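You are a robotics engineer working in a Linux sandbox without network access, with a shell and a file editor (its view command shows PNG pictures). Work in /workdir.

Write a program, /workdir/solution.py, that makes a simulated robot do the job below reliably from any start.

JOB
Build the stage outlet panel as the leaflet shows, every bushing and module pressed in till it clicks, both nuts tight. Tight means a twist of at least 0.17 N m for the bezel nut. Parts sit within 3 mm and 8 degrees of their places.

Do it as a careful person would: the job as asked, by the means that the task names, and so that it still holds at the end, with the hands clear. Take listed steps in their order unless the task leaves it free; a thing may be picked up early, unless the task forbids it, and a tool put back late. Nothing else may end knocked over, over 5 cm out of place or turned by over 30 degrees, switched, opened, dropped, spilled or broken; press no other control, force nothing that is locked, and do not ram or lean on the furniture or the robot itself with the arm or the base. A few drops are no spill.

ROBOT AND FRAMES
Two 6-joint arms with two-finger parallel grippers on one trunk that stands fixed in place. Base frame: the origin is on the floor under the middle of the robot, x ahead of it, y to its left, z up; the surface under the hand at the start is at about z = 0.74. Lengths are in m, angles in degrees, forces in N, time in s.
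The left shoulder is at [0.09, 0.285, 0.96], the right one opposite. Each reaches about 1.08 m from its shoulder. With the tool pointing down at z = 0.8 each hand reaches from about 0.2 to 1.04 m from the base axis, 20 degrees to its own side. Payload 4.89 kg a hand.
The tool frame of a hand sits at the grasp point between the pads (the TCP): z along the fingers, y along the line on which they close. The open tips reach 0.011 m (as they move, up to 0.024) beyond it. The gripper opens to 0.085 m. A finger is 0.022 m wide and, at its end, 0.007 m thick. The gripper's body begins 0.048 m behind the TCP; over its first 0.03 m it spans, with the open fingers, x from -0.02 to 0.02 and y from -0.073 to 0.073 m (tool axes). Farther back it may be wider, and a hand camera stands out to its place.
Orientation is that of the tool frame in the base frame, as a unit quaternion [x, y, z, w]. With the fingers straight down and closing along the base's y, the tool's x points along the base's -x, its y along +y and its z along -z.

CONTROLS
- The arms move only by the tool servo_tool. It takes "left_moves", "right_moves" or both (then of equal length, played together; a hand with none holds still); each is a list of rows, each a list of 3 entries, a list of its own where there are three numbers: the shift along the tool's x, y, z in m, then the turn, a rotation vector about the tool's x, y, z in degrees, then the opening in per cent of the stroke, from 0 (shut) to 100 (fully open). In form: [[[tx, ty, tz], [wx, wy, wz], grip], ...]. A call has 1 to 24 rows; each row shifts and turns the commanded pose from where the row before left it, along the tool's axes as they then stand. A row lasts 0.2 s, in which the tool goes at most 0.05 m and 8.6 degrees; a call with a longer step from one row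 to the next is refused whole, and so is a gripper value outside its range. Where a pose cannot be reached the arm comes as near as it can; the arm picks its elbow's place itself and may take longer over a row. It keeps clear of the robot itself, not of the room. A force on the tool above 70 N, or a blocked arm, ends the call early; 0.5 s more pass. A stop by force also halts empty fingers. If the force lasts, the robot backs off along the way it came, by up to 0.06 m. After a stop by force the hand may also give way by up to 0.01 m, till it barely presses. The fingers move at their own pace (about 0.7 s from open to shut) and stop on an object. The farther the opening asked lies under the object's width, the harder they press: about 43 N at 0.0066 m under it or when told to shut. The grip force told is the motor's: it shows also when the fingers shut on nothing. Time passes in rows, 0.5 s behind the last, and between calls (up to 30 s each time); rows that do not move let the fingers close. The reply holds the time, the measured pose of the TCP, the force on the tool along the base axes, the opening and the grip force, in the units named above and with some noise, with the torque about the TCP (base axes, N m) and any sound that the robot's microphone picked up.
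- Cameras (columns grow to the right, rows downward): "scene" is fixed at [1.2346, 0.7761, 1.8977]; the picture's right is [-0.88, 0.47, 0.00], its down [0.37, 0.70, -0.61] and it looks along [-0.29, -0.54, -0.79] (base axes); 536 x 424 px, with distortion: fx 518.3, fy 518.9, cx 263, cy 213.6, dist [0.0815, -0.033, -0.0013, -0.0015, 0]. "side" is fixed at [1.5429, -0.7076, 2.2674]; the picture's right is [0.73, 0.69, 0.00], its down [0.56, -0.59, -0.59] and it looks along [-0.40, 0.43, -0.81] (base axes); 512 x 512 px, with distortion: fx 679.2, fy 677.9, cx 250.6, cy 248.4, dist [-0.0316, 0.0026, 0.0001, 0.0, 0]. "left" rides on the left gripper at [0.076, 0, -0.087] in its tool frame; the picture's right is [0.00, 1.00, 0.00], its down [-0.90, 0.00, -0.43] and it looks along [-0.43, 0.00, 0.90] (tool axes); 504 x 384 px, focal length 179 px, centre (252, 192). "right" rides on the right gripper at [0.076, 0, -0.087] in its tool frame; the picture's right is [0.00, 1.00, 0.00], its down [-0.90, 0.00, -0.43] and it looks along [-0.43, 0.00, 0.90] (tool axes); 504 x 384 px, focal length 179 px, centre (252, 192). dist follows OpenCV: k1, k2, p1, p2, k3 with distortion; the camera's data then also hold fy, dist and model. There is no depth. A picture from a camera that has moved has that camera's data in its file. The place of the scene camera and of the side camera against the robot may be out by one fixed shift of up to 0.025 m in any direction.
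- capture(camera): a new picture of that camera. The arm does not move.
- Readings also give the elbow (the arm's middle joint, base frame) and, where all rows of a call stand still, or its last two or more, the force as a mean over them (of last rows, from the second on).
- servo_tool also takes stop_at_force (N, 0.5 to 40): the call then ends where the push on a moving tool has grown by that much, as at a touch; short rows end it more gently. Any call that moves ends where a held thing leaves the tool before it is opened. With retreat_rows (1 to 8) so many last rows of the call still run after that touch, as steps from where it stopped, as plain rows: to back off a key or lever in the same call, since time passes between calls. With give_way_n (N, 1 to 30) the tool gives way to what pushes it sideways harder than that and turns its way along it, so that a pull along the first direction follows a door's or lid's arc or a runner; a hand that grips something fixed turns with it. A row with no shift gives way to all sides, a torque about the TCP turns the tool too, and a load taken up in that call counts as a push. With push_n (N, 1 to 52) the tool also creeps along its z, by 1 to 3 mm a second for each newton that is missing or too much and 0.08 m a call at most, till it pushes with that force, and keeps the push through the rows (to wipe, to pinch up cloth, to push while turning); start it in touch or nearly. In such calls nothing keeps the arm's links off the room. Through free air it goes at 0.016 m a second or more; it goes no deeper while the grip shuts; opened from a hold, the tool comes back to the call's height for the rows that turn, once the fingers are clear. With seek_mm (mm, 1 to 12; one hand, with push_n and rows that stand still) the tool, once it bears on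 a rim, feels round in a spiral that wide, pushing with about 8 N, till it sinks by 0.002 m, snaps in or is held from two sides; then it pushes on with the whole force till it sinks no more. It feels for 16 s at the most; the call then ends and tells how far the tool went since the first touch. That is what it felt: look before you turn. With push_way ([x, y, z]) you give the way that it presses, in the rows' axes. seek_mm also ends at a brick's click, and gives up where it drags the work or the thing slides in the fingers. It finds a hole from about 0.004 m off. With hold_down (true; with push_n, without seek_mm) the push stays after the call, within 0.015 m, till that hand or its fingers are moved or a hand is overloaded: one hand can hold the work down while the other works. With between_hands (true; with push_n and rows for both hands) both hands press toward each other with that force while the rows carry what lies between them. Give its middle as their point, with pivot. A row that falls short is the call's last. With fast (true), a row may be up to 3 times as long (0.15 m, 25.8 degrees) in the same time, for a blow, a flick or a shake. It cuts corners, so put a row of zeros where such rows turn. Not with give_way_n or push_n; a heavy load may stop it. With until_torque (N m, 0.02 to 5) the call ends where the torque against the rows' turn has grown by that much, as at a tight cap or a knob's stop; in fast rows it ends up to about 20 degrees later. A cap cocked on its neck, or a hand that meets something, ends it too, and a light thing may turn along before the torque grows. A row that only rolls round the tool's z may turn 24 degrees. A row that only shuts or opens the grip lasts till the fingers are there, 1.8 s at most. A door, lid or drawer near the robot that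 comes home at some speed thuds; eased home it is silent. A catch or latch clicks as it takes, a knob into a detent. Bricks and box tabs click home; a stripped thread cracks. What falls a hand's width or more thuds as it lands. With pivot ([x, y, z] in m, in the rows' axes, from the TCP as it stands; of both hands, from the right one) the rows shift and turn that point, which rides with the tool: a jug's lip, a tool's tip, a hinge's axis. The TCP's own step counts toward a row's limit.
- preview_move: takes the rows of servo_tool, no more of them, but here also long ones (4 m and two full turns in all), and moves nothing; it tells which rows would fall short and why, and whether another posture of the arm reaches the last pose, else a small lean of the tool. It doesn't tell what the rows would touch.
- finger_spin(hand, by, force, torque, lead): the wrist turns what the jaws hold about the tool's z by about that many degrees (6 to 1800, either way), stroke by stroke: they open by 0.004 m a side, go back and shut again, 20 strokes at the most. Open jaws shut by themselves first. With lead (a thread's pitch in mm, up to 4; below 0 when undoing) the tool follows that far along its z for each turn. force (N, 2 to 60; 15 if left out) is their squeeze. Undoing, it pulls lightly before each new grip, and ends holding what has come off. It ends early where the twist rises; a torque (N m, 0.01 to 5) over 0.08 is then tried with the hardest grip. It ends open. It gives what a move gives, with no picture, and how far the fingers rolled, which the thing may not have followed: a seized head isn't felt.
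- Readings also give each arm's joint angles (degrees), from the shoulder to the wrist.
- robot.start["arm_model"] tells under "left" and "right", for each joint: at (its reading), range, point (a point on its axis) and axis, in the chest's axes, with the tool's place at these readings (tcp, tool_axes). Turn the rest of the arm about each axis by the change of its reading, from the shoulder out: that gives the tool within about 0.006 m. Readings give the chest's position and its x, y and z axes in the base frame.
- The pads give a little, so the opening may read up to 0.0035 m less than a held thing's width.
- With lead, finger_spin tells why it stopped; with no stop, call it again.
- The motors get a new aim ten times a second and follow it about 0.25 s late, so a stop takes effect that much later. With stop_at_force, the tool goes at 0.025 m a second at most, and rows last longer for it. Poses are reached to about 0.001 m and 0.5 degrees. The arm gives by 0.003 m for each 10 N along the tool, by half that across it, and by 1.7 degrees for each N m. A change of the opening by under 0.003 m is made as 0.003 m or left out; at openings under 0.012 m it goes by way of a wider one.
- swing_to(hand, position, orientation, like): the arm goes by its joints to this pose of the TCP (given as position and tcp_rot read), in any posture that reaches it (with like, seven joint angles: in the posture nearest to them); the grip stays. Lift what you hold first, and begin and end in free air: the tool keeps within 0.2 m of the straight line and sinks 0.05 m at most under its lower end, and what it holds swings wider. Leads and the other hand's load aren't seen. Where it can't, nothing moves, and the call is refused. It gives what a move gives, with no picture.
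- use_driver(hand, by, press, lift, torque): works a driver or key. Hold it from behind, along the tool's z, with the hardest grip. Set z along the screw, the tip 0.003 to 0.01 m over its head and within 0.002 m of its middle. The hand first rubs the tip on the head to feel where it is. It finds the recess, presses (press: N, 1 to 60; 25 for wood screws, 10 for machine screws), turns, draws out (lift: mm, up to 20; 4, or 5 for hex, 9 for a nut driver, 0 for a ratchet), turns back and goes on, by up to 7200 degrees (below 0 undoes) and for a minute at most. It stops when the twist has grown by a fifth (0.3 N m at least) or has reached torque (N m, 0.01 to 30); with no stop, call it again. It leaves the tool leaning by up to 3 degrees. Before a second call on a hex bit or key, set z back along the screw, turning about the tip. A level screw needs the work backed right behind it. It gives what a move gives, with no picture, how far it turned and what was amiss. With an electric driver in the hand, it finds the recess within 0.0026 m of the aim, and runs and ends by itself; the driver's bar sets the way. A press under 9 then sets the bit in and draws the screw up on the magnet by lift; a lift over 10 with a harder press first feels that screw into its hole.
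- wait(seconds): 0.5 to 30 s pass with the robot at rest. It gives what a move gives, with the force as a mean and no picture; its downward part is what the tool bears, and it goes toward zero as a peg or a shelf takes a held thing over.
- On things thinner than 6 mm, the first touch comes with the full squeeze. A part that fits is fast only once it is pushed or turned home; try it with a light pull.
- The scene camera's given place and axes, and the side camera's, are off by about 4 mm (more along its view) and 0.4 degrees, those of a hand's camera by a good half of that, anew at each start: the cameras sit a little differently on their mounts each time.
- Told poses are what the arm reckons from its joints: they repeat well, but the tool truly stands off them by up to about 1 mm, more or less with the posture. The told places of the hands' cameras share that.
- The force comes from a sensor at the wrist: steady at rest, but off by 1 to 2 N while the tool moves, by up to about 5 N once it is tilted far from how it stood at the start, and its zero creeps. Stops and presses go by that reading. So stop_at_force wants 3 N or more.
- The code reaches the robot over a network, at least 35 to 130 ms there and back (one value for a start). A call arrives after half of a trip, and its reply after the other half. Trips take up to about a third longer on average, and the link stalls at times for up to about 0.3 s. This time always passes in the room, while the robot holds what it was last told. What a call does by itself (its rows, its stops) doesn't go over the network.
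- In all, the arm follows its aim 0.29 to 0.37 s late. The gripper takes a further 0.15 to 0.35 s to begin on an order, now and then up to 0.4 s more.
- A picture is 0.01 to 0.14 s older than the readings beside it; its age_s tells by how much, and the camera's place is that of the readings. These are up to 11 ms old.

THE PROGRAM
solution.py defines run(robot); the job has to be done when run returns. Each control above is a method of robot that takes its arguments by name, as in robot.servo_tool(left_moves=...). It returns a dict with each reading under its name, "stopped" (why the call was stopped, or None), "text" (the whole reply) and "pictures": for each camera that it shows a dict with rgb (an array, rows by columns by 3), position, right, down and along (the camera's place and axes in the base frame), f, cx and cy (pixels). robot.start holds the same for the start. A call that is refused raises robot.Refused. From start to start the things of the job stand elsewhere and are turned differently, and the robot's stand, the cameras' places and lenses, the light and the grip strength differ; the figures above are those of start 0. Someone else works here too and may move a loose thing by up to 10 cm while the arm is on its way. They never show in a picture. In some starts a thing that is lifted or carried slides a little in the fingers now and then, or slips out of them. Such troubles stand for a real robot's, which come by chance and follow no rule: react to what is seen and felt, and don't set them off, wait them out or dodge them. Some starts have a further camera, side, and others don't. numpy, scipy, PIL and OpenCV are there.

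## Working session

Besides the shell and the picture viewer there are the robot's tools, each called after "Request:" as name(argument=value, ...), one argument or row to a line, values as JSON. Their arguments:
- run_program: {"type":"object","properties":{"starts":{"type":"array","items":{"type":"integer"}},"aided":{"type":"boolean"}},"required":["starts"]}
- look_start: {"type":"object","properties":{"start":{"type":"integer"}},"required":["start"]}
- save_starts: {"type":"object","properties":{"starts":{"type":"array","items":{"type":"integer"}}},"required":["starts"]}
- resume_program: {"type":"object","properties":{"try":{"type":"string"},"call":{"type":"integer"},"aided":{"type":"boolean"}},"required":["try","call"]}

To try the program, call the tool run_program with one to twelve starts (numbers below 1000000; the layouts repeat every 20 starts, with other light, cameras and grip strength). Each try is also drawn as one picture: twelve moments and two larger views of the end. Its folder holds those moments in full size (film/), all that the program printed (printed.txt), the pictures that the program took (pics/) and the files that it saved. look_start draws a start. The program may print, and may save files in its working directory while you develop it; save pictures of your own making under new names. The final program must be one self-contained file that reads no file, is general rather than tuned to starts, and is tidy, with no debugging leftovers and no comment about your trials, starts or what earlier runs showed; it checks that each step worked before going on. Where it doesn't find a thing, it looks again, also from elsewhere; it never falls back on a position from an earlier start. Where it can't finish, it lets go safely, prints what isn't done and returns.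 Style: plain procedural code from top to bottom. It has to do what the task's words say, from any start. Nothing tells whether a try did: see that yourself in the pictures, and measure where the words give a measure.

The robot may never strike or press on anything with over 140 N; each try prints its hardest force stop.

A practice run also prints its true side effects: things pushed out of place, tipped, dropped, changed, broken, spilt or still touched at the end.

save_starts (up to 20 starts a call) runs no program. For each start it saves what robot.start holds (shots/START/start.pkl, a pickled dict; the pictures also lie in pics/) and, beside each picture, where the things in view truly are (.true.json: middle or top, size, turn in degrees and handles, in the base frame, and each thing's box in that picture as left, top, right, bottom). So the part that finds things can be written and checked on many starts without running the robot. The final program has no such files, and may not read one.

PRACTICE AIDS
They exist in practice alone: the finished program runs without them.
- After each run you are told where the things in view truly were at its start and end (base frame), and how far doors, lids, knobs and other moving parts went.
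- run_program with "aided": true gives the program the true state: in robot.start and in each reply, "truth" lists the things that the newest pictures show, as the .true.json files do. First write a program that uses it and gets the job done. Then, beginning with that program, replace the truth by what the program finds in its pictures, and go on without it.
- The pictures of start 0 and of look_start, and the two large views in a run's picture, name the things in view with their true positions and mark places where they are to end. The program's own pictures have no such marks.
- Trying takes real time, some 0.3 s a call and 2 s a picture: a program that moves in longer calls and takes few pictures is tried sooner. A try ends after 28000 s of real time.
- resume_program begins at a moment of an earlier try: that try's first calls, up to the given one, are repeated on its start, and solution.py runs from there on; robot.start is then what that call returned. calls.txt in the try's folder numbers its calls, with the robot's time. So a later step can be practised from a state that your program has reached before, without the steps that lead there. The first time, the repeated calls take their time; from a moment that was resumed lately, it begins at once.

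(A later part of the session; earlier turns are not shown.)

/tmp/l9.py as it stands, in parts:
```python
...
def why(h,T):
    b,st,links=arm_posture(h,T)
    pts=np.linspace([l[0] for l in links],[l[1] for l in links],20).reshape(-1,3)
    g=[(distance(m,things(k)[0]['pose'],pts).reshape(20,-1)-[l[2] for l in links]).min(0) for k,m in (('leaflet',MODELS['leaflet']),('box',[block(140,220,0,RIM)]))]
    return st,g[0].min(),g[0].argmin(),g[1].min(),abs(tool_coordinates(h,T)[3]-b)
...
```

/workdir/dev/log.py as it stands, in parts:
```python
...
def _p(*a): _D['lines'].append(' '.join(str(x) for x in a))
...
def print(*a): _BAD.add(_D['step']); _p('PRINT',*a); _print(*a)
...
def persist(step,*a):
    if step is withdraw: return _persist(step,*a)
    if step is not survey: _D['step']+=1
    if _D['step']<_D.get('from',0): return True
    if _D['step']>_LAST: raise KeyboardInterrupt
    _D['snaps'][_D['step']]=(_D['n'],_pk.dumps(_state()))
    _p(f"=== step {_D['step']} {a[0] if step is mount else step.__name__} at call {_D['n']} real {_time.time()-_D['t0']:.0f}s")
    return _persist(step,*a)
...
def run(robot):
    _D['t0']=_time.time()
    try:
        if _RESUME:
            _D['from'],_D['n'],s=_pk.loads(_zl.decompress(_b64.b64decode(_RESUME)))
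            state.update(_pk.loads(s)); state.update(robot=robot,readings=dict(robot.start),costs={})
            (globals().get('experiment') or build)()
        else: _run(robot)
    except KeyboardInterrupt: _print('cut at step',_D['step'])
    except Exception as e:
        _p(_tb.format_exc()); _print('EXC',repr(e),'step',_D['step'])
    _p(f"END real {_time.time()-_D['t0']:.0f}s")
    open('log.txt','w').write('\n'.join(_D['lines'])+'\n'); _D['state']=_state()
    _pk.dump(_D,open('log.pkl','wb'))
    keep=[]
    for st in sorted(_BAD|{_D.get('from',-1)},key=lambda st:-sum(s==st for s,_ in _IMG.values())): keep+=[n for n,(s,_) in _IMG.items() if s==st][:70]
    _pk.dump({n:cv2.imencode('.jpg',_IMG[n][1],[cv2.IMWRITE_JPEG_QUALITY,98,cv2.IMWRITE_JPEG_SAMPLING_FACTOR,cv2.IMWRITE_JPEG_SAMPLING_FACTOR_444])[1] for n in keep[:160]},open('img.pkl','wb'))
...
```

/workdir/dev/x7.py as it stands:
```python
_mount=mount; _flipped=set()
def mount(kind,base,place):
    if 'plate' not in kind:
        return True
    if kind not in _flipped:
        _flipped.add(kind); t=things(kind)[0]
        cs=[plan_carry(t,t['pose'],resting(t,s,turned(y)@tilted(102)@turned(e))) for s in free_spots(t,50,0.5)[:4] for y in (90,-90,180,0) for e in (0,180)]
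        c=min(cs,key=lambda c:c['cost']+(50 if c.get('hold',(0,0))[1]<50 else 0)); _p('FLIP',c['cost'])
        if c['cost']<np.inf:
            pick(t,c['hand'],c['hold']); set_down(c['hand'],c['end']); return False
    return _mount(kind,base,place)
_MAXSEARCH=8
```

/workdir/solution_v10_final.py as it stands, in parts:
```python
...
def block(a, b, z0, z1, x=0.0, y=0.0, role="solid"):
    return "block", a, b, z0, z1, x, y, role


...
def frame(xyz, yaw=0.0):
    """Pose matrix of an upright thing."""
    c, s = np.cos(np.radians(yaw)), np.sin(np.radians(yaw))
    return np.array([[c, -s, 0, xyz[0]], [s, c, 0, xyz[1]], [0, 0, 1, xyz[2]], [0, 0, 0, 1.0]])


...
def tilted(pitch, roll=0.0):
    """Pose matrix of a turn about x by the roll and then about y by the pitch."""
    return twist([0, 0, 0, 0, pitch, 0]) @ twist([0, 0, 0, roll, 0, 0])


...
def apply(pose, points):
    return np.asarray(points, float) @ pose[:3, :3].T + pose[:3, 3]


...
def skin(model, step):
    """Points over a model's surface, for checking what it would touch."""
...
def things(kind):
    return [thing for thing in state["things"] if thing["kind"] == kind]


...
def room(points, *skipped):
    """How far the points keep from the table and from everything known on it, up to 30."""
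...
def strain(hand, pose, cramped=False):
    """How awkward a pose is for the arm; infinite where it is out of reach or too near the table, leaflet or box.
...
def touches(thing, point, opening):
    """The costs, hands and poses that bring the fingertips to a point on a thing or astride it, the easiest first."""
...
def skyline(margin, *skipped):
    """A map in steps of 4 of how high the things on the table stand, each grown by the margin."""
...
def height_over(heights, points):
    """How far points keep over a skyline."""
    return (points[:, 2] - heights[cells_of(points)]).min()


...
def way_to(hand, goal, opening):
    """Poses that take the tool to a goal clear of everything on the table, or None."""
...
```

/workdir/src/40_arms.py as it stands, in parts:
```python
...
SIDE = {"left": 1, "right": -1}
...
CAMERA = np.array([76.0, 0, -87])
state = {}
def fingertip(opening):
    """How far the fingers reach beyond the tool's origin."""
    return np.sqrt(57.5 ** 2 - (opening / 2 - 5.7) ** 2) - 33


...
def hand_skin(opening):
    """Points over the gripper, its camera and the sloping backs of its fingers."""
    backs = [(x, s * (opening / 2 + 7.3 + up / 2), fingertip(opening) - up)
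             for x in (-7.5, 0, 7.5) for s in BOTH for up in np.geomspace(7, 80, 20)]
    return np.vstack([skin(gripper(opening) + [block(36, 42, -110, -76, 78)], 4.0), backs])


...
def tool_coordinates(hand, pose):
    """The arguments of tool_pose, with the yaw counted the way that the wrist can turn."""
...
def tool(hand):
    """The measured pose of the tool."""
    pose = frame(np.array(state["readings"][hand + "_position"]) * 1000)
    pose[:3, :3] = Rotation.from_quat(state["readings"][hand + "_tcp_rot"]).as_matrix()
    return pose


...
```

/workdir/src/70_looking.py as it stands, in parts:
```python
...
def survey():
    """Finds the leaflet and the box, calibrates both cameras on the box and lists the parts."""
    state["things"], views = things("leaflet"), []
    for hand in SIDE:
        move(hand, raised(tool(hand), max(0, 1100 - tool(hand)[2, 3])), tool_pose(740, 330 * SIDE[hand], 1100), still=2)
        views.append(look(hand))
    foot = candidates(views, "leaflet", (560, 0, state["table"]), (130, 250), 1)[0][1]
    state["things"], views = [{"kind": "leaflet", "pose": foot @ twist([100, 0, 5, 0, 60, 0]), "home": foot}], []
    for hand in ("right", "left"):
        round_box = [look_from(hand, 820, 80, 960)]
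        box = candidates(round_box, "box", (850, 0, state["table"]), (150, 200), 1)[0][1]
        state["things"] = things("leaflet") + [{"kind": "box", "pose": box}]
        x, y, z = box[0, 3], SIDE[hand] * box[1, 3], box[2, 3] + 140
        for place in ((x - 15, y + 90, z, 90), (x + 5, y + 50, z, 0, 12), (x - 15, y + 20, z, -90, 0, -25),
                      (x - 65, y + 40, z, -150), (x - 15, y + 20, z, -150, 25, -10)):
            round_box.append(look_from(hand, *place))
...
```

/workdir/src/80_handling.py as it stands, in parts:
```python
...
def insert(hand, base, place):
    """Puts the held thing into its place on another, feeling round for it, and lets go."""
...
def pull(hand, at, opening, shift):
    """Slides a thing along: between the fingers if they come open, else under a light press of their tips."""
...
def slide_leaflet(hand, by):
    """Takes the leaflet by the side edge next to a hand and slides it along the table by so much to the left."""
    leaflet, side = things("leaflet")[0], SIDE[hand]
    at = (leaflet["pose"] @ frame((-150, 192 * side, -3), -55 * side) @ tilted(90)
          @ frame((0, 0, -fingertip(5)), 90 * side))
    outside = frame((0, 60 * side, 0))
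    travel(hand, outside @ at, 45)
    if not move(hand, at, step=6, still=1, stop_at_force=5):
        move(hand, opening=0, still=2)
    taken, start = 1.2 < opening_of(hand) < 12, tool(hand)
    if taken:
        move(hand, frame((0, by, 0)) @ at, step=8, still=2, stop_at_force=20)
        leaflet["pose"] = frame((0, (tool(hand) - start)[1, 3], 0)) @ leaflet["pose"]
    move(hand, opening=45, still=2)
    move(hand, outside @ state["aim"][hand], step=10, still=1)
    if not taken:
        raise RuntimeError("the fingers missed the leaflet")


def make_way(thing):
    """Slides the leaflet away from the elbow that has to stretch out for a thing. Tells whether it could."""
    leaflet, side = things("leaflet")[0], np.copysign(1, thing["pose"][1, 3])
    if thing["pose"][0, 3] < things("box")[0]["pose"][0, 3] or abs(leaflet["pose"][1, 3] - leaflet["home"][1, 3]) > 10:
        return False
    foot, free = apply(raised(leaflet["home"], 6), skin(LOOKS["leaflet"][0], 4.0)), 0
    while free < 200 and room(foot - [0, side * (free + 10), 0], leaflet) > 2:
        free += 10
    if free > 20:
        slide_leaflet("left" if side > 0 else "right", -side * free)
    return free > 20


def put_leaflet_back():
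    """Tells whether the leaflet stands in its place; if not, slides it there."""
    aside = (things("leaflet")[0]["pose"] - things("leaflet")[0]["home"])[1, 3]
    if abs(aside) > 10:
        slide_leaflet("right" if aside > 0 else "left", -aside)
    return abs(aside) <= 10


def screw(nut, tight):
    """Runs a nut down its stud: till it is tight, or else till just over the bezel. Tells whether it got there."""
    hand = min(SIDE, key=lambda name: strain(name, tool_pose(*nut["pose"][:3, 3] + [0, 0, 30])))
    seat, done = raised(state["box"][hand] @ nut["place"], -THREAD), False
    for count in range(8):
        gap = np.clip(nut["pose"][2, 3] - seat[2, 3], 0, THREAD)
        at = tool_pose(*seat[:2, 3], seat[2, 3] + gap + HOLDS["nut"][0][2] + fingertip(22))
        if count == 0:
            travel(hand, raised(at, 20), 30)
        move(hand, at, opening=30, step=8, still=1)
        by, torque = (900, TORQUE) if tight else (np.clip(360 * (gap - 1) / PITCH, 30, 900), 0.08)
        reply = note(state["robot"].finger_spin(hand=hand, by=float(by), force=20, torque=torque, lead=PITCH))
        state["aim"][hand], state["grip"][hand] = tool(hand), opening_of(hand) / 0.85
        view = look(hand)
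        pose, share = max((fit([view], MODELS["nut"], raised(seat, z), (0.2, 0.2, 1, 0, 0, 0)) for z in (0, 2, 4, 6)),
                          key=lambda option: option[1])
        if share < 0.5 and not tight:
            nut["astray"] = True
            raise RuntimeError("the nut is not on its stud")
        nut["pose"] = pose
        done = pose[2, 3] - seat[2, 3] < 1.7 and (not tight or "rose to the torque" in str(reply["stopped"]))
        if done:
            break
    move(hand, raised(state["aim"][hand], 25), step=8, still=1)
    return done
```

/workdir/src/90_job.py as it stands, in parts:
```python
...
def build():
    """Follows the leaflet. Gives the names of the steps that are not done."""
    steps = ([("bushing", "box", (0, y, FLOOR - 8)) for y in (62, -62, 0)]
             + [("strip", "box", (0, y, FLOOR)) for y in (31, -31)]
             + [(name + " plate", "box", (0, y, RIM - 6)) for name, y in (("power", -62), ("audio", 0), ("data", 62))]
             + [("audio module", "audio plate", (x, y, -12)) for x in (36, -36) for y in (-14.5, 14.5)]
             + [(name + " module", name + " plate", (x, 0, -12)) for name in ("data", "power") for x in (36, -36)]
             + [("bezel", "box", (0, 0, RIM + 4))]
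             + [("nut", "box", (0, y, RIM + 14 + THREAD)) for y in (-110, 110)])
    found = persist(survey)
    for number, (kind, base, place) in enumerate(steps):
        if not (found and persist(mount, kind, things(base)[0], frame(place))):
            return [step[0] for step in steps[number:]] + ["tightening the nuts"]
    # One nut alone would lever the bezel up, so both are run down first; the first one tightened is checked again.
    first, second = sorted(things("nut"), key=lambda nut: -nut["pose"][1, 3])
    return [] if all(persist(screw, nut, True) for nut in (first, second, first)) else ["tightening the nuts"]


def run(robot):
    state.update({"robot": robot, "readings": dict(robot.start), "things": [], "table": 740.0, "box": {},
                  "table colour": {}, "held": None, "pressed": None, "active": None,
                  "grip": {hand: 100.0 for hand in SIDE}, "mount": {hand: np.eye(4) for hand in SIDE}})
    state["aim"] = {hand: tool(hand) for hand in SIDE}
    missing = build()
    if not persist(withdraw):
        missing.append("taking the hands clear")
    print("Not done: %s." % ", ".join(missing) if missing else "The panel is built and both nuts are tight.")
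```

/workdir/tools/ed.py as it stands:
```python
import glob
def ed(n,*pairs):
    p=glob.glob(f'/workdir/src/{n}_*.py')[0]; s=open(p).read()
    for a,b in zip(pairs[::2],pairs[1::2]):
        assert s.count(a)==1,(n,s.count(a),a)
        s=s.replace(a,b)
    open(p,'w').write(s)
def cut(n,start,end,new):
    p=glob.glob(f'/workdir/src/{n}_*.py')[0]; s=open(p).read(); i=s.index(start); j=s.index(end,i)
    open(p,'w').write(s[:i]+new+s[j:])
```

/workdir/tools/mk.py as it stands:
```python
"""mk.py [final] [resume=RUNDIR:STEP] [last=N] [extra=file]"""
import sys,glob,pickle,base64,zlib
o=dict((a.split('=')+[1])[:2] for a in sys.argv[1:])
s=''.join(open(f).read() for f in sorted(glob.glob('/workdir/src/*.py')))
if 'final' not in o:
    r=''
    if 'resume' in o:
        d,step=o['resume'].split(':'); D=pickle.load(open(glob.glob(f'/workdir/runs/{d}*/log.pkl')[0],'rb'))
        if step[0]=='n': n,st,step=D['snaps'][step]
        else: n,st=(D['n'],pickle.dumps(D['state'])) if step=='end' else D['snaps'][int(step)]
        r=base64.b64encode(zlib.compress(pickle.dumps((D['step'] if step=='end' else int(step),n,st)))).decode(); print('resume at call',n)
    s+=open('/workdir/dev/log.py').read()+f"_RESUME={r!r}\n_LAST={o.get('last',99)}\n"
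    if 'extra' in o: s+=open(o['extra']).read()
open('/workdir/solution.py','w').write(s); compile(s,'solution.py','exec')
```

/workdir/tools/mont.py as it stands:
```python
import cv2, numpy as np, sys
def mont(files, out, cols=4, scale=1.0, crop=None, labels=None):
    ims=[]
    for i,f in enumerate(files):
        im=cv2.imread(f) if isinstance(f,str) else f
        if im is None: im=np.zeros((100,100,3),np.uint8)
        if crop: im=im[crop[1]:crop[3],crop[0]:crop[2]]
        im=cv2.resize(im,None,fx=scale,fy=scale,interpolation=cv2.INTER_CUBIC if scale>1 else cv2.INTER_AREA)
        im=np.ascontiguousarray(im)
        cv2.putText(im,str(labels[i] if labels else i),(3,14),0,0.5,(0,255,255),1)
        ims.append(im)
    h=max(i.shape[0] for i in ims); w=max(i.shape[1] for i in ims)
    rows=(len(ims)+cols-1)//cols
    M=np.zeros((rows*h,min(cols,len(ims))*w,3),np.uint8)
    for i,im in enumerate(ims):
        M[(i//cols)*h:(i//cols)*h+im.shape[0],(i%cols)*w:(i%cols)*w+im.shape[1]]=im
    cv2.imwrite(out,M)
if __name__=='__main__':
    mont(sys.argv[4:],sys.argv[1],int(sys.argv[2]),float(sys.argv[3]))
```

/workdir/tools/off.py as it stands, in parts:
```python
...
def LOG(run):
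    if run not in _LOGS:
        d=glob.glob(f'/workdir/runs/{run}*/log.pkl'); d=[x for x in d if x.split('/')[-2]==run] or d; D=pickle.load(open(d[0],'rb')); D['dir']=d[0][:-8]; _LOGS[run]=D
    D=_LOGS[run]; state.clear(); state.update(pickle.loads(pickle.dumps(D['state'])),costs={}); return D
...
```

```bash
cd /workdir && python3 - <<'E'
exec(open('/workdir/tools/ed.py').read())
cut(80,'def make_way(thing):','def screw(','''def make_way(thing):
    """Slides the leaflet away from the elbow that has to stretch out for a thing. Tells whether it could."""
    leaflet, side = things("leaflet")[0], np.copysign(1, thing["pose"][1, 3])
    if thing["pose"][0, 3] < things("box")[0]["pose"][0, 3] or abs(state["leaflet aside"]) > 10:
        return False
    foot, free = apply(leaflet["pose"] @ tilted(-60), skin([block(200, 420, 0, 6, -100)], 4.0)), 0
    while free < 170 and room(foot - [0, side * (free + 10), 0], leaflet) > 2:
        free += 10
    if free > 20:
        slide_leaflet("left" if side > 0 else "right", -side * free)
    return free > 20


def put_leaflet_back():
    """Tells whether the leaflet stands in its place; if not, slides it there."""
    aside = state["leaflet aside"]
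    if abs(aside) > 10:
        slide_leaflet("right" if aside > 0 else "left", -aside)
    return abs(aside) <= 10


''')
ed(80,'''        leaflet["pose"] = frame((0, (tool(hand) - start)[1, 3], 0)) @ leaflet["pose"]
''','''        moved = (tool(hand) - start)[1, 3]
        leaflet["pose"] = frame((0, moved, 0)) @ leaflet["pose"]
        state["leaflet aside"] += moved
''')
ed(70,', "home": foot}','}')
ed(90,'''            return [step[0] for step in steps[number:]] + ["tightening the nuts"]
''','''            return [step[0] for step in steps[number:]] + ["tightening the nuts"]
        persist(put_leaflet_back)
''','''"pressed": None, "active": None,
''','''"pressed": None, "active": None, "leaflet aside": 0.0,
''','''    if not persist(withdraw):
        missing.append("taking the hands clear")
''','''    if not all([persist(step) for step in (withdraw, put_leaflet_back, withdraw)]):
        missing.append("clearing up")
''')
s=open('/workdir/dev/log.py').read()
s=s.replace("if step is withdraw:","if step in (withdraw,put_leaflet_back):").replace("state.update(_pk.loads(s));","state['leaflet aside']=0.0; state.update(_pk.loads(s));")
open('/workdir/dev/log.py','w').write(s)
E
cat > /tmp/m12.py <<'E'
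exec(open('/tmp/l9.py').read().split('for run,')[0])
for run,step in (('042_start82',19),('042_start68',8)):
  D=LOG(run); state.update(pickle.loads(D['snaps'][step][1])); leaflet=things('leaflet')[0]; P=leaflet['pose']
  for hand in SIDE:
    side=SIDE[hand]
    for by in (0,170):
        leaflet['pose']=frame((0,-side*by,0))@P
        at = (leaflet["pose"] @ frame((-150, 192 * side, -3), -55 * side) @ tilted(90) @ frame((0, 0, -fingertip(5)), 90 * side)); out=frame((0,60*side,0))@at
        print(hand,tool_coordinates(hand,at),apply(at,CAMERA),np.array(why(hand,at)),round(strain(hand,at),1),round(strain(hand,out),1),round(room(apply(at,hand_skin(45))),1),round(height_over(skyline(16),apply(out,hand_skin(45)))),len(way_to(hand,out,45) or []))
E
python3 /tmp/m12.py
```

```text
Traceback (most recent call last):
  File "/tmp/m12.py", line 9, in <module>
    print(hand,tool_coordinates(hand,at),apply(at,CAMERA),np.array(why(hand,at)),round(strain(hand,at),1),round(strain(hand,out),1),round(room(apply(at,hand_skin(45))),1),round(height_over(skyline(16),apply(out,hand_skin(45)))),len(way_to(hand,out,45) or []))
                                                                                                                                                                                                                                        ~~~~~~^^^^^^^^^^^^^
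  File "/workdir/src/60_planning.py", line 339, in way_to
    points = np.vstack([hand_skin(opening_of(hand)), hand_skin(opening or opening_of(hand))])
                                  ~~~~~~~~~~^^^^^^
  File "/workdir/src/40_arms.py", line 97, in opening_of
    return state["readings"][hand + "_opening"] * 1000
           ~~~~~^^^^^^^^^^^^
KeyError: 'readings'
```

```bash
cd /workdir && sed -i "s/; P=leaflet\['pose'\]/; P=leaflet['pose']; state['readings']={'left_opening':0.03,'right_opening':0.03}/" /tmp/m12.py && python3 /tmp/m12.py
```

```text
left [ 573.4   130.    885.53 -105.88   19.9   -56.83] [579.58 244.85 874.83] [340.89 131.99   3.   352.75 111.39] 0.5 0.6 17.5 88 22
left [ 573.4   -40.    885.53 -105.88   19.9   -56.83] [579.58  74.85 874.83] [427.56 133.23   3.   295.11  90.43] 0.3 0.4 17.5 88 22
right [ 573.4  -294.    885.53  105.88   19.9    56.83] [ 579.58 -408.85  874.83] [338.54 110.92   3.   457.68 132.45] 0.8 0.9 17.5 88 22
right [ 573.4  -124.    885.53  105.88   19.9    56.83] [ 579.58 -238.85  874.83] [342.94 132.28   3.   350.13 110.61] 0.5 0.6 17.5 88 22
left [ 545.4   212.    885.53 -105.88   19.9   -56.83] [551.58 326.85 874.83] [296.83 122.44   3.   418.9  123.32] 0.6 0.7 17.5 90 22
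left [ 545.4    42.    885.53 -105.88   19.9   -56.83] [551.58 156.85 874.83] [353.26 133.23   3.   336.64  99.71] 0.4 0.5 17.5 90 22
right [ 545.4  -212.    885.53  105.88   19.9    56.83] [ 551.58 -326.85  874.83] [296.83 122.44   3.   418.57 123.32] 0.6 0.7 17.5 90 22
right [545.4  -42.   885.53 105.88  19.9   56.83] [ 551.58 -156.85  874.83] [353.26 133.23   3.   336.23  99.71] 0.4 0.5 17.5 90 22
```

```bash
cd /workdir && python3 tools/mk.py resume=042_start82:19 last=19
```

```text
resume at call 523
```

Request:
resume_program(
  try="042_start82",
  call=523,
  aided=true,
)

```text
start 82: the program ran to its end; ended at 1315 s after 61 calls; force stops 0; side effects: none; picture: runs/043_start82/film.png
truly, at the start (base frame, m): barrier strip middle [0.935, -0.275, 0.765], turned 90.0 degrees; barrier strip middle [0.895, -0.275, 0.765], turned 90.0 degrees; power faceplate middle [0.872, 0.295, 0.751], turned 92.0 degrees; audio faceplate middle [0.989, 0.391, 0.751], turned 97.0 degrees; data faceplate middle [0.925, 0.191, 0.751], turned 71.0 degrees; panel bezel middle [0.768, -0.338, 0.745], turned 91.0 degrees; cable bushing middle [0.857, -0.14, 0.749], turned 118.0 degrees; cable bushing middle [0.712, -0.089, 0.749], turned 76.0 degrees; cable bushing middle [0.753, 0.035, 0.749], turned 65.0 degrees; power module middle [0.736, 0.19, 0.756], turned 85.0 degrees; power module middle [0.652, 0.201, 0.756], turned 115.0 degrees; audio module middle [0.799, 0.17, 0.756], turned 117.0 degrees; audio module middle [0.827, 0.373, 0.756], turned 65.0 degrees; audio module middle [0.76, 0.251, 0.756], turned 76.0 degrees; audio module middle [0.663, 0.315, 0.756], turned 105.0 degrees; data module middle [0.816, 0.421, 0.756], turned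 85.0 degrees
truly, at the end (base frame, m): barrier strip middle [0.865, -0.031, 0.776], turned 0.0 degrees; barrier strip middle [0.865, 0.031, 0.776], turned 0.0 degrees; power faceplate middle [0.865, -0.062, 0.801], turned 90.0 degrees; audio faceplate middle [0.866, -0.001, 0.801], turned 90.0 degrees; data faceplate middle [0.866, 0.062, 0.801], turned 90.0 degrees; panel bezel middle [0.865, -0.001, 0.805], turned 90.0 degrees; cable bushing middle [0.865, 0.0, 0.757], turned 104.0 degrees; cable bushing middle [0.865, -0.062, 0.757], turned -29.0 degrees; cable bushing middle [0.865, 0.062, 0.757], turned -25.0 degrees; power module middle [0.901, -0.062, 0.795], turned 90.0 degrees; power module middle [0.829, -0.062, 0.795], turned 90.0 degrees; audio module middle [0.902, -0.015, 0.795], turned 90.0 degrees; audio module middle [0.83, 0.014, 0.795], turned 90.0 degrees; audio module middle [0.902, 0.014, 0.795], turned 90.0 degrees; audio module middle [0.83, -0.015, 0.795], turned 90.0 degrees; data module middle [0.83, 0.061, 0.795], turned 90.0 degrees
cut at step 20
```

```bash
cd /workdir && grep -E "slide_leaf|PLAN|LEANT" runs/043_start82/log.txt | cut -c1-230; python3 - <<'E'
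import cv2,glob,numpy as np,sys
sys.path.insert(0,'tools')
from mont import mont
fs=sorted(glob.glob('/workdir/runs/043_start82/film/*.png')); ims=[cv2.imread(f)[:,60:580] for f in fs]; a=cv2.imread(sorted(glob.glob('/workdir/runs/042_start82/film/*.png'))[0])[:,60:580]
mont([ims[i] for i in (1,2,3,5,11)]+[np.clip(128+2*(a.astype(int)-ims[-1]),0,255).astype('u1')],'/tmp/a.png',3,0.9)
E
```

```text
PLAN nut at [1079.5 -297.9  740.2] y0.0 t0.0 cost inf None last True (0.2s)
  #526 t1075.3 slide_leaflet r [ 573.5 -294.   886.2  105.9   19.8   56.6] e[ 0.1 -0.   0.7] F[-0.9  0.3 -2.3] T[0.22, -0.02, -0.06] op 44.8/0.1 
  #527 t1077.3 slide_leaflet r [ 573.5 -294.   886.   106.    19.8   56.7] e[ 0.1 -0.   0.5] F[-1.   0.6 -2.3] T[0.09, -0.13, -0.06] op 2.9/36.6 
  #528 t1085.3 slide_leaflet r [ 573.9 -125.5  886.3  106.1   19.7   56.4] e[ 0.5 -1.5  0.8] F[-0.7 -0.8 -2.2] T[-0.01, -0.09, 0.03] op 3.2/36.6 
  #529 t1087.1 slide_leaflet r [ 573.8 -125.6  886.2  106.    19.8   56.8] e[ 0.4 -1.6  0.7] F[-0.5  0.  -2.1] T[0.23, 0.03, 0.01] op 44.8/0.0 
  #530 t1089.5 slide_leaflet r [ 573.7 -185.1  886.1  106.    19.8   56.8] e[ 0.3 -1.1  0.6] F[-0.3  0.7 -2.4] T[0.24, 0.05, -0.01] op 44.8/0.0 
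PLAN nut at [1079.5 -297.9  740.2] y0.0 t0.0 cost 6.2 right last False (15.8s) w22 [1071.5 -299.7  771.2   12.    30.3    6.4] [718.  -47.2 771.2 107.9  -9.5  29.5]
PLAN nut at [715.5 -39.4 740.2] y107.9 t0.0 cost 1.1 left last True (0.0s) w22 [714.7 -32.  769.  -84.1   0.    0. ] [858.7 113.3 845.2 -21.1   0.    0. ]
  #580 t1301.1 slide_leaflet r [ 574.5 -125.2  885.8  105.4   20.1   56.9] e[1.1 0.3 0.3] F[-0.8 -0.1 -2.1] T[0.22, 0.0, -0.02] op 45.6/0.1 
  #581 t1302.8 slide_leaflet r [ 574.3 -125.   885.5  106.3   19.6   57. ] e[ 0.9  0.5 -0. ] F[-1.1 -0.4 -2.1] T[0.23, -0.07, 0.26] op 3.2/36.8 
  #582 t1310.8 slide_leaflet r [ 573.9 -293.8  885.6  106.1   20.1   56.2] e[0.5 0.2 0.1] F[-1.4  1.6 -1.4] T[-0.16, -0.11, 0.06] op 3.2/36.9 
  #583 t1312.6 slide_leaflet r [ 573.9 -293.9  885.5  105.9   19.9   56.6] e[ 0.5  0.1 -0. ] F[-0.4  0.6 -2.3] T[0.22, 0.04, -0.02] op 44.8/0.1 
  #584 t1315.0 slide_leaflet r [ 573.9 -353.9  886.   105.8   19.9   56.5] e[0.5 0.1 0.5] F[-0.4  0.5 -2.1] T[0.2, 0.05, -0.01] op 44.8/0.1 
```

View /tmp/a.png

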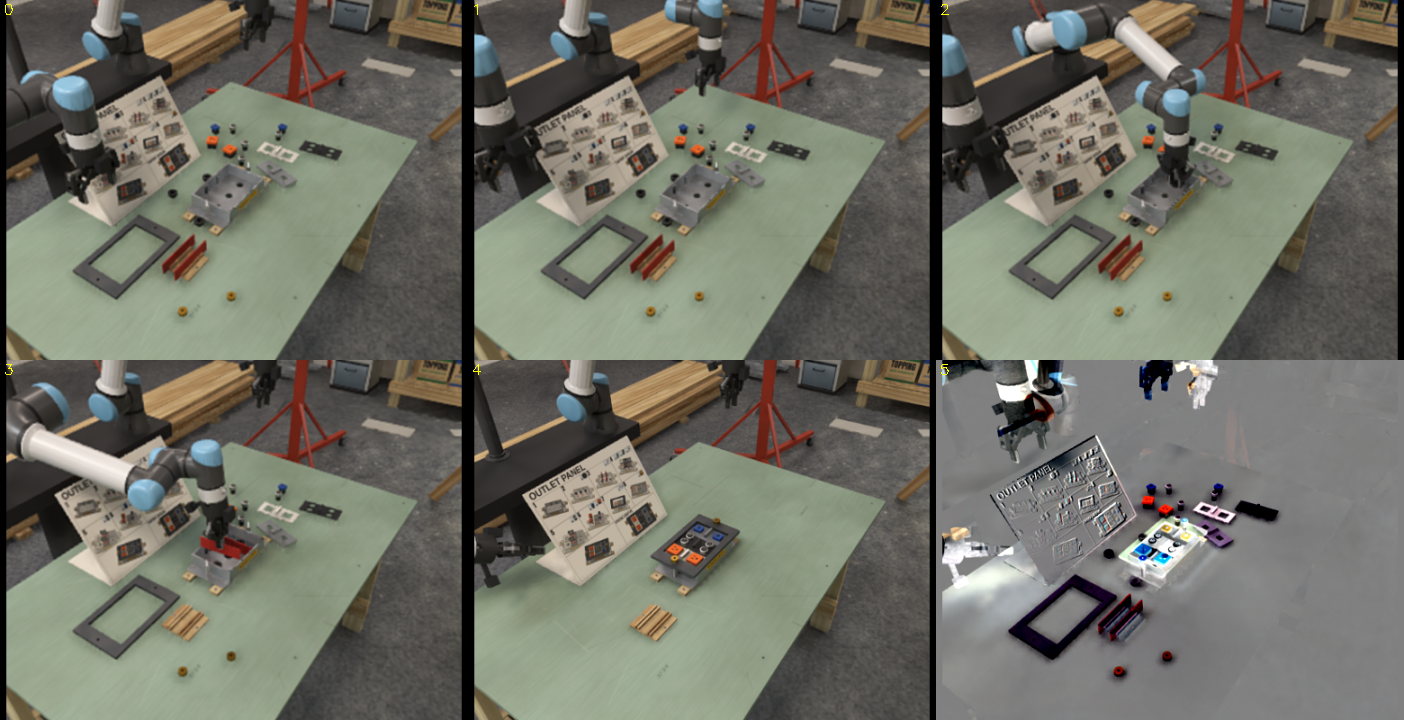

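```bash
cd /workdir && python3 - <<'E'
exec(open('/workdir/tools/ed.py').read())
ed(80,'''    if thing["pose"][0, 3] < things("box")[0]["pose"][0, 3] or abs(state["leaflet aside"]) > 10:
''','''    if thing["pose"][0, 3] < things("box")[0]["pose"][0, 3] + 70:
''','''    while free < 170 and room(''','''    while free < 170 + side * state["leaflet aside"] and room(''')
E
cat > dev/x9.py <<'E'

def experiment():
    t=things('data plate')[0]; t['pose']=frame((1006.1,134.6,739.6),75.5); t['astray']=False
    make_way(t)
    P=apply(t['pose'],(25,23,10)); sh=np.array([62,-92,0.])
    c,h,end=next(touches(t,P+sh,0)); at=frame(-sh)@end; _p('X',c,h,strain(h,at,True),room(apply(at,hand_skin(0)),t))
    pull(h,at,0,sh); t['astray']=True
    put_leaflet_back()
    build()
E
python3 tools/mk.py resume=038_start50:n204 last=8 extra=dev/x9.py
```

```text
resume at call 204
```

Request:
resume_program(
  try="038_start50",
  call=204,
  aided=true,
)

```text
start 50: the program ran to its end; ended at 753 s after 122 calls; force stops 0; side effects: none; picture: runs/044_start50/film.png
truly, at the start (base frame, m): barrier strip middle [0.935, -0.275, 0.765], turned 90.0 degrees; barrier strip middle [0.895, -0.275, 0.765], turned 90.0 degrees; power faceplate middle [0.991, 0.271, 0.751], turned 65.0 degrees; audio faceplate middle [0.886, 0.417, 0.751], turned 105.0 degrees; data faceplate middle [1.01, 0.117, 0.751], turned 126.0 degrees; panel bezel middle [0.744, -0.309, 0.745], turned 82.0 degrees; cable bushing middle [0.729, -0.066, 0.749], turned 95.0 degrees; cable bushing middle [0.744, -0.014, 0.749], turned 80.0 degrees; cable bushing middle [0.764, 0.123, 0.749], turned 76.0 degrees; power module middle [0.84, 0.202, 0.756], turned 101.0 degrees; power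 module middle [0.691, 0.157, 0.756], turned 51.0 degrees; audio module middle [0.753, 0.234, 0.756], turned 109.0 degrees; audio module middle [0.75, 0.287, 0.756], turned 76.0 degrees; audio module middle [0.771, 0.176, 0.756], turned 97.0 degrees; audio module middle [0.68, 0.242, 0.756], turned 80.0 degrees; data module middle [0.772, 0.375, 0.756], turned 74.0 degrees
truly, at the end (base frame, m): barrier strip middle [0.865, -0.031, 0.776], turned 0.0 degrees; barrier strip middle [0.864, 0.031, 0.776], turned 0.0 degrees; power faceplate middle [0.865, -0.062, 0.801], turned 90.0 degrees; audio faceplate middle [0.865, 0.0, 0.801], turned 90.0 degrees; data faceplate middle [0.865, 0.062, 0.801], turned 90.0 degrees; panel bezel middle [0.744, -0.309, 0.745], turned 82.0 degrees; cable bushing middle [0.865, -0.062, 0.757], turned -174.0 degrees; cable bushing middle [0.865, 0.0, 0.757], turned 71.0 degrees; cable bushing middle [0.865, 0.062, 0.757], turned -14.0 degrees; power module middle [0.84, 0.202, 0.756], turned 101.0 degrees; power module middle [0.691, 0.157, 0.756], turned 51.0 degrees; audio module middle [0.753, 0.234, 0.756], turned 109.0 degrees; audio module middle [0.75, 0.287, 0.756], turned 76.0 degrees; audio module middle [0.771, 0.176, 0.756], turned 97.0 degrees; audio module middle [0.68, 0.242, 0.756], turned 80.0 degrees; data module middle [0.772, 0.375, 0.756], turned 74.0 degrees
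cut at step 9
```

```bash
cd /workdir && grep -E "^X|slide_leaf|PLAN|LEANT|pull|RECOG|===" runs/044_start50/log.txt | cut -c1-140 | awk '!/slide_leaf/ || /op [23]\./'
```

```text
  #207 t437.3 slide_leaflet l [ 545.8  207.2  885.8 -105.8   19.9  -56.8] e[ 0.4 -0.8  0.3] F[-1.2  3.4  0.8] T[0.01, -0.06, -0.12] op 2.7/4
  #208 t445.3 slide_leaflet l [ 546.7   38.3  885.7 -105.7   20.1  -56.3] e[1.3 0.3 0.2] F[-1.   3.6  1.3] T[0.27, -0.08, 0.04] op 3.2/40.4 
X 6.378439141744805 left 0.0 8.06853689676569
  #212 t457.8 pull l [984.6 168.5 774.7 -30.   34.7 -20.3] e[0. 0. 0.] F[-1.7  1.1  1.8] T[-0.05, -0.09, 0.0] op 0.0/32.1 stopped in row 8 (
  #213 t463.4 pull l [1045.6   76.8  774.8  -30.    34.8  -20.2] e[-1.   0.3  1.6] F[-3.4  3.3  4.3] T[-0.12, -0.2, -0.03] op 0.0/35.0 
  #214 t465.4 pull l [1045.2   76.2  809.2  -30.1   34.8  -20.1] e[-0.4 -0.6 -0.6] F[-1.7  2.   0.3] T[-0.16, -0.16, -0.07] op 0.0/31.7 
  #218 t477.9 slide_leaflet l [ 545.4   37.9  885.2 -105.8   19.8  -56.8] e[-0.  -1.2 -0.3] F[0.2 2.  2.7] T[-0.08, -0.02, -0.05] op 2.7/40.
  #219 t485.9 slide_leaflet l [ 544.5  206.8  885.5 -106.2   19.7  -56.2] e[-0.9 -1.2 -0. ] F[-2.4  1.5  1.2] T[0.39, -0.15, 0.08] op 3.2/40
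RECOG data plate [229, 231, 233] seed [1068.1   44.6  739.2] y74.0 t0.0 -> [1067.1   42.9  739.4] y74.3 t0.7 score 1.09 (10.7s) TRUE-est [-0
=== step 6 power plate at call 233 real 83s
PLAN power plate at [992.2 270.8 739.2] y-24.9 t0.0 cost 4.5 left last True (0.0s) w40 [988.2 272.6 775.9 -24.9  21.1  -9.8] [860.9 -61.1 82
=== step 7 audio plate at call 253 real 119s
PLAN audio plate at [887.8 417.5 739.2] y14.7 t0.0 cost 2.0 left last True (0.0s) w40 [886.7 417.2 774.6  14.7   7.5   2. ] [864.5   0.3 825
=== step 8 data plate at call 273 real 152s
PLAN data plate at [1067.3   42.8  739.4] y74.3 t0.0 cost inf None last True (0.3s)
  #277 t617.6 slide_leaflet l [ 546.1  208.2  886.7 -106.1   19.5  -56.5] e[0.7 0.2 1.2] F[-2.2  2.9  1.4] T[0.29, -0.12, 0.03] op 3.2/40.8 
  #279 t626.8 slide_leaflet l [ 545.8   28.1  886.3 -106.3   19.8  -56. ] e[0.4 0.1 0.8] F[-1.3  2.5  1. ] T[0.4, 0.0, 0.04] op 2.7/40.3 
PLAN data plate at [1067.3   42.8  739.4] y74.3 t0.0 cost inf None last True (0.3s)
  #284 t644.5 pull l [1067.9  103.9  773.   -30.2   43.1  -25.1] e[0. 0. 0.] F[-2.8  2.1  3. ] T[-0.1, -0.09, -0.03] op 0.0/35.4 stopped in 
  #285 t648.6 pull l [1007.3  139.   773.1  -30.1   43.5  -25.2] e[0.  0.1 1.6] F[-0.2  0.5  3.9] T[-0.12, -0.11, -0.09] op 0.0/35.0 
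  #286 t650.6 pull l [1007.   138.8  807.4  -29.7   43.7  -25. ] e[-0.3 -0.2 -0.7] F[-2.4  2.1  1. ] T[-0.11, -0.09, -0.09] op 0.0/28.6 
RECOG data plate [296, 298, 300] seed [1009.3   78.8  739.2] y78.0 t0.0 -> [1009.5   77.3  739.6] y76.9 t0.3 score 1.15 (19.1s) TRUE-est [-0
PLAN data plate at [1009.5   77.3  739.6] y76.9 t0.0 cost 8.9 left last True (0.0s) w7.5 [1001.4   79.2  777.7  -13.1   30.2   -7. ] [865.7 
  #322 t739.1 slide_leaflet l [ 545.4   27.5  885.8 -106.3   19.7  -56.8] e[-0.  -0.4  0.3] F[-0.2  2.6  1.8] T[0.07, -0.03, -0.21] op 3.2/4
  #324 t748.3 slide_leaflet l [ 546.   207.3  885.9 -106.    19.9  -56.5] e[ 0.6 -0.7  0.4] F[-1.2 -0.3  3.9] T[0.2, -0.09, -0.03] op 2.7/40
```

```bash
cd /workdir && rm -rf src_v11; cp -r src src_v11; python3 tools/mk.py last=8 extra=dev/x7.py
```

```text
(no output)
```

Request:
run_program(
  starts=[3,9],
  aided=true,
)

```text
start 3: the program ran to its end; ended at 794 s after 323 calls; force stops 0; side effects: none; picture: runs/045_start3/film.png
truly, at the start (base frame, m): barrier strip middle [0.935, -0.275, 0.765], turned 90.0 degrees; barrier strip middle [0.895, -0.275, 0.765], turned 90.0 degrees; power faceplate middle [0.903, 0.296, 0.751], turned 90.0 degrees; audio faceplate middle [0.892, 0.427, 0.751], turned 79.0 degrees; data faceplate middle [0.877, 0.198, 0.751], turned 74.0 degrees; panel bezel middle [0.769, -0.294, 0.745], turned 86.0 degrees; cable bushing middle [0.717, -0.063, 0.749], turned 88.0 degrees; cable bushing middle [0.772, -0.081, 0.749], turned 108.0 degrees; cable bushing middle [0.744, 0.017, 0.749], turned 75.0 degrees; power module middle [0.679, 0.057, 0.756], turned 96.0 degrees; power module middle [0.742, 0.134, 0.756], turned 79.0 degrees; audio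 module middle [0.759, 0.246, 0.756], turned 99.0 degrees; audio module middle [0.793, 0.296, 0.756], turned 115.0 degrees; audio module middle [0.675, 0.151, 0.756], turned 83.0 degrees; audio module middle [0.633, 0.269, 0.756], turned 63.0 degrees; data module middle [0.772, 0.35, 0.756], turned 55.0 degrees
truly, at the end (base frame, m): barrier strip middle [0.935, -0.275, 0.765], turned 90.0 degrees; barrier strip middle [0.895, -0.275, 0.765], turned 90.0 degrees; power faceplate middle [0.864, -0.061, 0.801], turned 90.0 degrees; audio faceplate middle [0.865, 0.001, 0.801], turned 90.0 degrees; data faceplate middle [0.865, 0.062, 0.801], turned 90.0 degrees; panel bezel middle [0.769, -0.294, 0.745], turned 86.0 degrees; cable bushing middle [0.717, -0.063, 0.749], turned 88.0 degrees; cable bushing middle [0.772, -0.081, 0.749], turned 108.0 degrees; cable bushing middle [0.744, 0.017, 0.749], turned 75.0 degrees; power module middle [0.679, 0.057, 0.756], turned 96.0 degrees; power module middle [0.742, 0.134, 0.756], turned 79.0 degrees; audio module middle [0.759, 0.246, 0.756], turned 99.0 degrees; audio module middle [0.793, 0.296, 0.756], turned 115.0 degrees; audio module middle [0.675, 0.151, 0.756], turned 83.0 degrees; audio module middle [0.633, 0.269, 0.756], turned 63.0 degrees; data module middle [0.772, 0.35, 0.756], turned 55.0 degrees
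Trying again: the power plate slipped out of the fingers.
Trying again: the audio plate slipped out of the fingers.
cut at step 9

start 9: the program ran to its end; ended at 2252 s after 871 calls; force stops 0; side effects: op power plate on the floor; picture: runs/045_start9/film.png
truly, at the start (base frame, m): barrier strip middle [0.935, -0.275, 0.765], turned 90.0 degrees; barrier strip middle [0.895, -0.275, 0.765], turned 90.0 degrees; power faceplate middle [0.91, 0.304, 0.751], turned 95.0 degrees; audio faceplate middle [0.876, 0.433, 0.751], turned 82.0 degrees; data faceplate middle [0.939, 0.202, 0.751], turned 77.0 degrees; panel bezel middle [0.728, -0.331, 0.745], turned 93.0 degrees; cable bushing middle [0.739, -0.136, 0.749], turned 82.0 degrees; cable bushing middle [0.753, -0.019, 0.749], turned 92.0 degrees; cable bushing middle [0.679, -0.029, 0.749], turned 82.0 degrees; power module middle [0.813, 0.186, 0.756], turned 114.0 degrees; power module middle [0.693, 0.193, 0.756], turned 83.0 degrees; audio module middle [0.72, 0.117, 0.756], turned 65.0 degrees; audio module middle [0.754, 0.31, 0.756], turned 65.0 degrees; audio module middle [0.803, 0.323, 0.756], turned 105.0 degrees; audio module middle [0.755, 0.24, 0.756], turned 107.0 degrees; data module middle [0.672, 0.308, 0.756], turned 71.0 degrees
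truly, at the end (base frame, m): barrier strip middle [0.935, -0.275, 0.765], turned 90.0 degrees; barrier strip middle [0.895, -0.275, 0.765], turned 90.0 degrees; power faceplate middle [0.86, 0.811, 0.012], turned -24.0 degrees; audio faceplate middle [0.876, 0.433, 0.751], turned 82.0 degrees; data faceplate middle [0.939, 0.202, 0.751], turned 77.0 degrees; panel bezel middle [0.728, -0.331, 0.745], turned 93.0 degrees; cable bushing middle [0.739, -0.136, 0.749], turned 82.0 degrees; cable bushing middle [0.753, -0.019, 0.749], turned 92.0 degrees; cable bushing middle [0.679, -0.029, 0.749], turned 82.0 degrees; power module middle [0.813, 0.186, 0.756], turned 114.0 degrees; power module middle [0.693, 0.193, 0.756], turned 83.0 degrees; audio module middle [0.72, 0.117, 0.756], turned 65.0 degrees; audio module middle [0.754, 0.31, 0.756], turned 65.0 degrees; audio module middle [0.803, 0.323, 0.756], turned 105.0 degrees; audio module middle [0.755, 0.24, 0.756], turned 107.0 degrees; data module middle [0.672, 0.308, 0.756], turned 71.0 degrees
Trying again: the power plate is not where it was.
Trying again: the power plate is not where it was.
Trying again: the power plate is not where it was.
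Trying again: the power plate is not where it was.
Trying again: the power plate is not where it was.
Trying again: the power plate is not where it was.
Trying again: the power plate is not where it was.
Trying again: the power plate is not where it was.
cut at step 6
```

```bash
cd /workdir && grep -E "FLIP|PLAN|RECOG|release|carry_to|PRINT" runs/045_start9/log.txt | cut -c1-200 | head -14; echo; grep -E "FLIP|PLAN" runs/045_start3/log.txt | cut -c1-200
```

```text
FLIP 7.799999999999997
  #60 t128.0 carry_to l [774.4 586.6 813.4  89.9   0.  -63.6] e[-0.   0.6  1.7] F[0.6 1.3 1.6] T[-0.35, 0.07, -0.04] op 40.0/37.0  TRUE-est [0.7 1.5 0.2] yaw 90.0 tilt 102
  #62 t130.3 release l [774.9 586.5 814.3  89.8   0.1 -63.3] e[ 0.5 -0.1  0.9] F[ 1.1  1.2 -0.4] T[-0.12, 0.04, -0.09] op 50.0/0.4 
  #63 t131.9 release l [774.7 586.3 839.5  89.8   0.1 -63.3] e[ 0.3 -0.3  1.1] F[ 0.6  0.  -1.7] T[-0.23, 0.0, -0.06] op 50.0/0.0 
RECOG power plate [73, 75, 77] seed [864.7  64.  755.9] y-0.1 t0.0 -> [873.7  61.  762.8] y-0.1 t180.0 score 0.00 (14.4s) TRUE-est [ -13.7  750.  -739.3] yaw -114.0 tilt 180
RECOG power plate [79, 81, 83] seed [864.5  -1.  755.9] y-0.1 t0.0 -> [905.4 -28.4 770.4] y92.4 t49.9 score 0.49 (14.7s) TRUE-est [ -54.2  839.3 -765.8] yaw -114.0 tilt 180
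RECOG power plate [87, 89, 91] seed [864.4 -66.  755.9] y-0.1 t0.0 -> [930.6  -1.3 778.3] y75.4 t49.0 score 0.34 (13.3s) TRUE-est [ -79.3  812.8 -773.9] yaw -114.0 tilt 180
RECOG power plate [149, 151, 153] seed [ 628.  -270.   773.8] y-10.0 t0.0 -> [ 652.9 -272.8  773.9] y-4.2 t35.8 score 0.17 (17.1s) TRUE-est [ 203.8 1089.6 -771.3] yaw -114.0 tilt 180
PLAN power plate at [774.5 547.8 810.4] y-90.0 t102.0 cost 12.9 left last True (2.3s) w40 [774.5 585.2 813.   90.   -0.  -63.2] [854.1 -63.  826.   -0.1  38.7  -0.1]
PRINT Trying again: the power plate is not where it was.
RECOG power plate [174, 176, 178] seed [864.7  64.  755.9] y-0.1 t0.0 -> [873.7  61.  762.8] y-0.1 t180.0 score 0.00 (14.8s) TRUE-est [ -13.7  750.  -739.3] yaw -114.0 tilt 180
RECOG power plate [180, 182, 184] seed [864.5  -1.  755.9] y-0.1 t0.0 -> [903.6   6.5 772.8] y92.3 t49.0 score 0.49 (16.7s) TRUE-est [ -52.2  804.5 -768.3] yaw -114.0 tilt 180
RECOG power plate [188, 190, 192] seed [864.4 -66.  755.9] y-0.1 t0.0 -> [930.4  -3.1 778.2] y73.5 t49.6 score 0.33 (15.7s) TRUE-est [ -79.2  814.6 -773.7] yaw -114.0 tilt 180
RECOG power plate [250, 252, 254] seed [ 628.  -270.   773.8] y-14.0 t0.0 -> [ 589.8 -272.8  778.5] y-9.9 t28.1 score 0.19 (14.9s) TRUE-est [ 266.6 1079.7 -776.6] yaw -114.0 tilt 180

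FLIP 7.799999999999997
PLAN power plate at [684.2 546.6 762.3] y-89.8 t179.5 cost 12.3 left last False (0.3s) w60 [684.  612.  768.7  90.4  -0.2 -46.3] [684.6 517.  867.2  90.    0.   57.5]
PLAN power plate at [684.9 485.1 739.3] y89.9 t0.0 cost 4.7 left last True (0.0s) w40 [684.9 482.8 775.6  89.9   0.   15.5] [862.3 -62.1 824.8   0.   15.5   0. ]
PLAN power plate at [686.1 470.6 739.3] y88.5 t0.0 cost 4.7 left last True (0.0s) w40 [686.  468.3 775.6  88.5   0.4  15.5] [862.3 -62.1 824.8   0.   15.5   0. ]
FLIP 7.771510026202997
PLAN audio plate at [865.2 536.2 762. ] y-90.3 t179.3 cost 12.5 left last False (0.4s) w60 [864.9 470.8 768.3  89.4  -0.3  46.4] [894.5 477.4 867.2 -90.    0.   57.5]
PLAN audio plate at [865.8 532.  762. ] y-90.7 t179.4 cost 13.5 left last False (0.4s) w60 [866.6 597.4 768.3  89.6  -1.  -46.3] [864.5 517.4 867.2  90.    0.   57.5]
PLAN audio plate at [864.  484.8 739.2] y89.8 t0.0 cost 2.2 left last True (0.0s) w40 [864.  483.7 774.6  89.8   0.    7.7] [863.3   0.3 824.2  -0.    7.7  -0. ]
FLIP 9.023818520906705
PLAN data plate at [833.4 547.8 762. ] y-89.3 t179.4 cost 12.3 left last False (0.4s) w60 [832.6 613.2 768.2  91.    0.1 -46.4] [834.6 517.2 867.2  90.    0.   57.5]
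PLAN data plate at [834.4 485.7 739.1] y89.8 t0.0 cost 0.7 left last True (0.0s) w40 [834.3 478.2 773.3  89.8   0.    0. ] [857.1  62.1 822.6  -0.    0.    0. ]
```

```bash
cd /workdir && python3 tools/mk.py last=19 extra=dev/drop.py; cat tools/fails.py | head -20
```

```text
"""fails.py RUN:STEP[:k] ... : the close views nearest the truth in a step, with the present recognition"""
exec(open('/workdir/tools/off.py').read())
INV={v:k for k,v in NAMES.items()}; rows=[]
def case(a):
    run,step,*kk=a.split(':'); D=LOG(run); step=int(step); n0=D['snaps'][step][0]; n1=D['snaps'][step+1][0] if step+1 in D['snaps'] else 1e9
    R=[r for r in D['recog'] if r[0] and n0<r[0][0]<n1]; C=[]
    if kk and int(kk[0])>40: R=[r for r in D['recog'] if r[0][0]==int(kk[0])]
    elif kk: R=[R[int(kk[0])]]
    for r in R[:8]:
        raw=[v for v in D['views'] if v['n']==r[0][0]][0]; t=raw['things'][r[1]]; k=t['kind']; m=MODELS[k]
        ts=[x for x in raw['truth'] or [] if x['name']==INV.get(k,k) and all(norm(middle_of(m,o['pose'])-np.array(x['centre'])*1000)>6 for o in raw['things'] if o is not t and o['kind']==k)]
        C.append((norm(np.array(ts[0]['centre'][:2])*1000-r[2][:2,3]) if ts else 99,len(C),r,ts[:1]))
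    C=[c for c in C if c[0]<25][:1] or C
    d,_,r,ts=min(C); vs=[VIEW(run,n) for n in r[0]]; t=state['things'][r[1]]
    return vs,t,r,ts
if __name__=='__main__':
  for a in sys.argv[1:]:
    vs,t,r,ts=case(a); m=MODELS[t['kind']]; sv=[singled_out(v,t) for v in vs]; t0=time.time()
    seed=r[2] if t['kind'] in TUMBLES else (sightings(sv,t,r[2][:2,3],30)+[r[2]])[0]
    sc,T=recognise(sv,t,seed,t["pose"])
```

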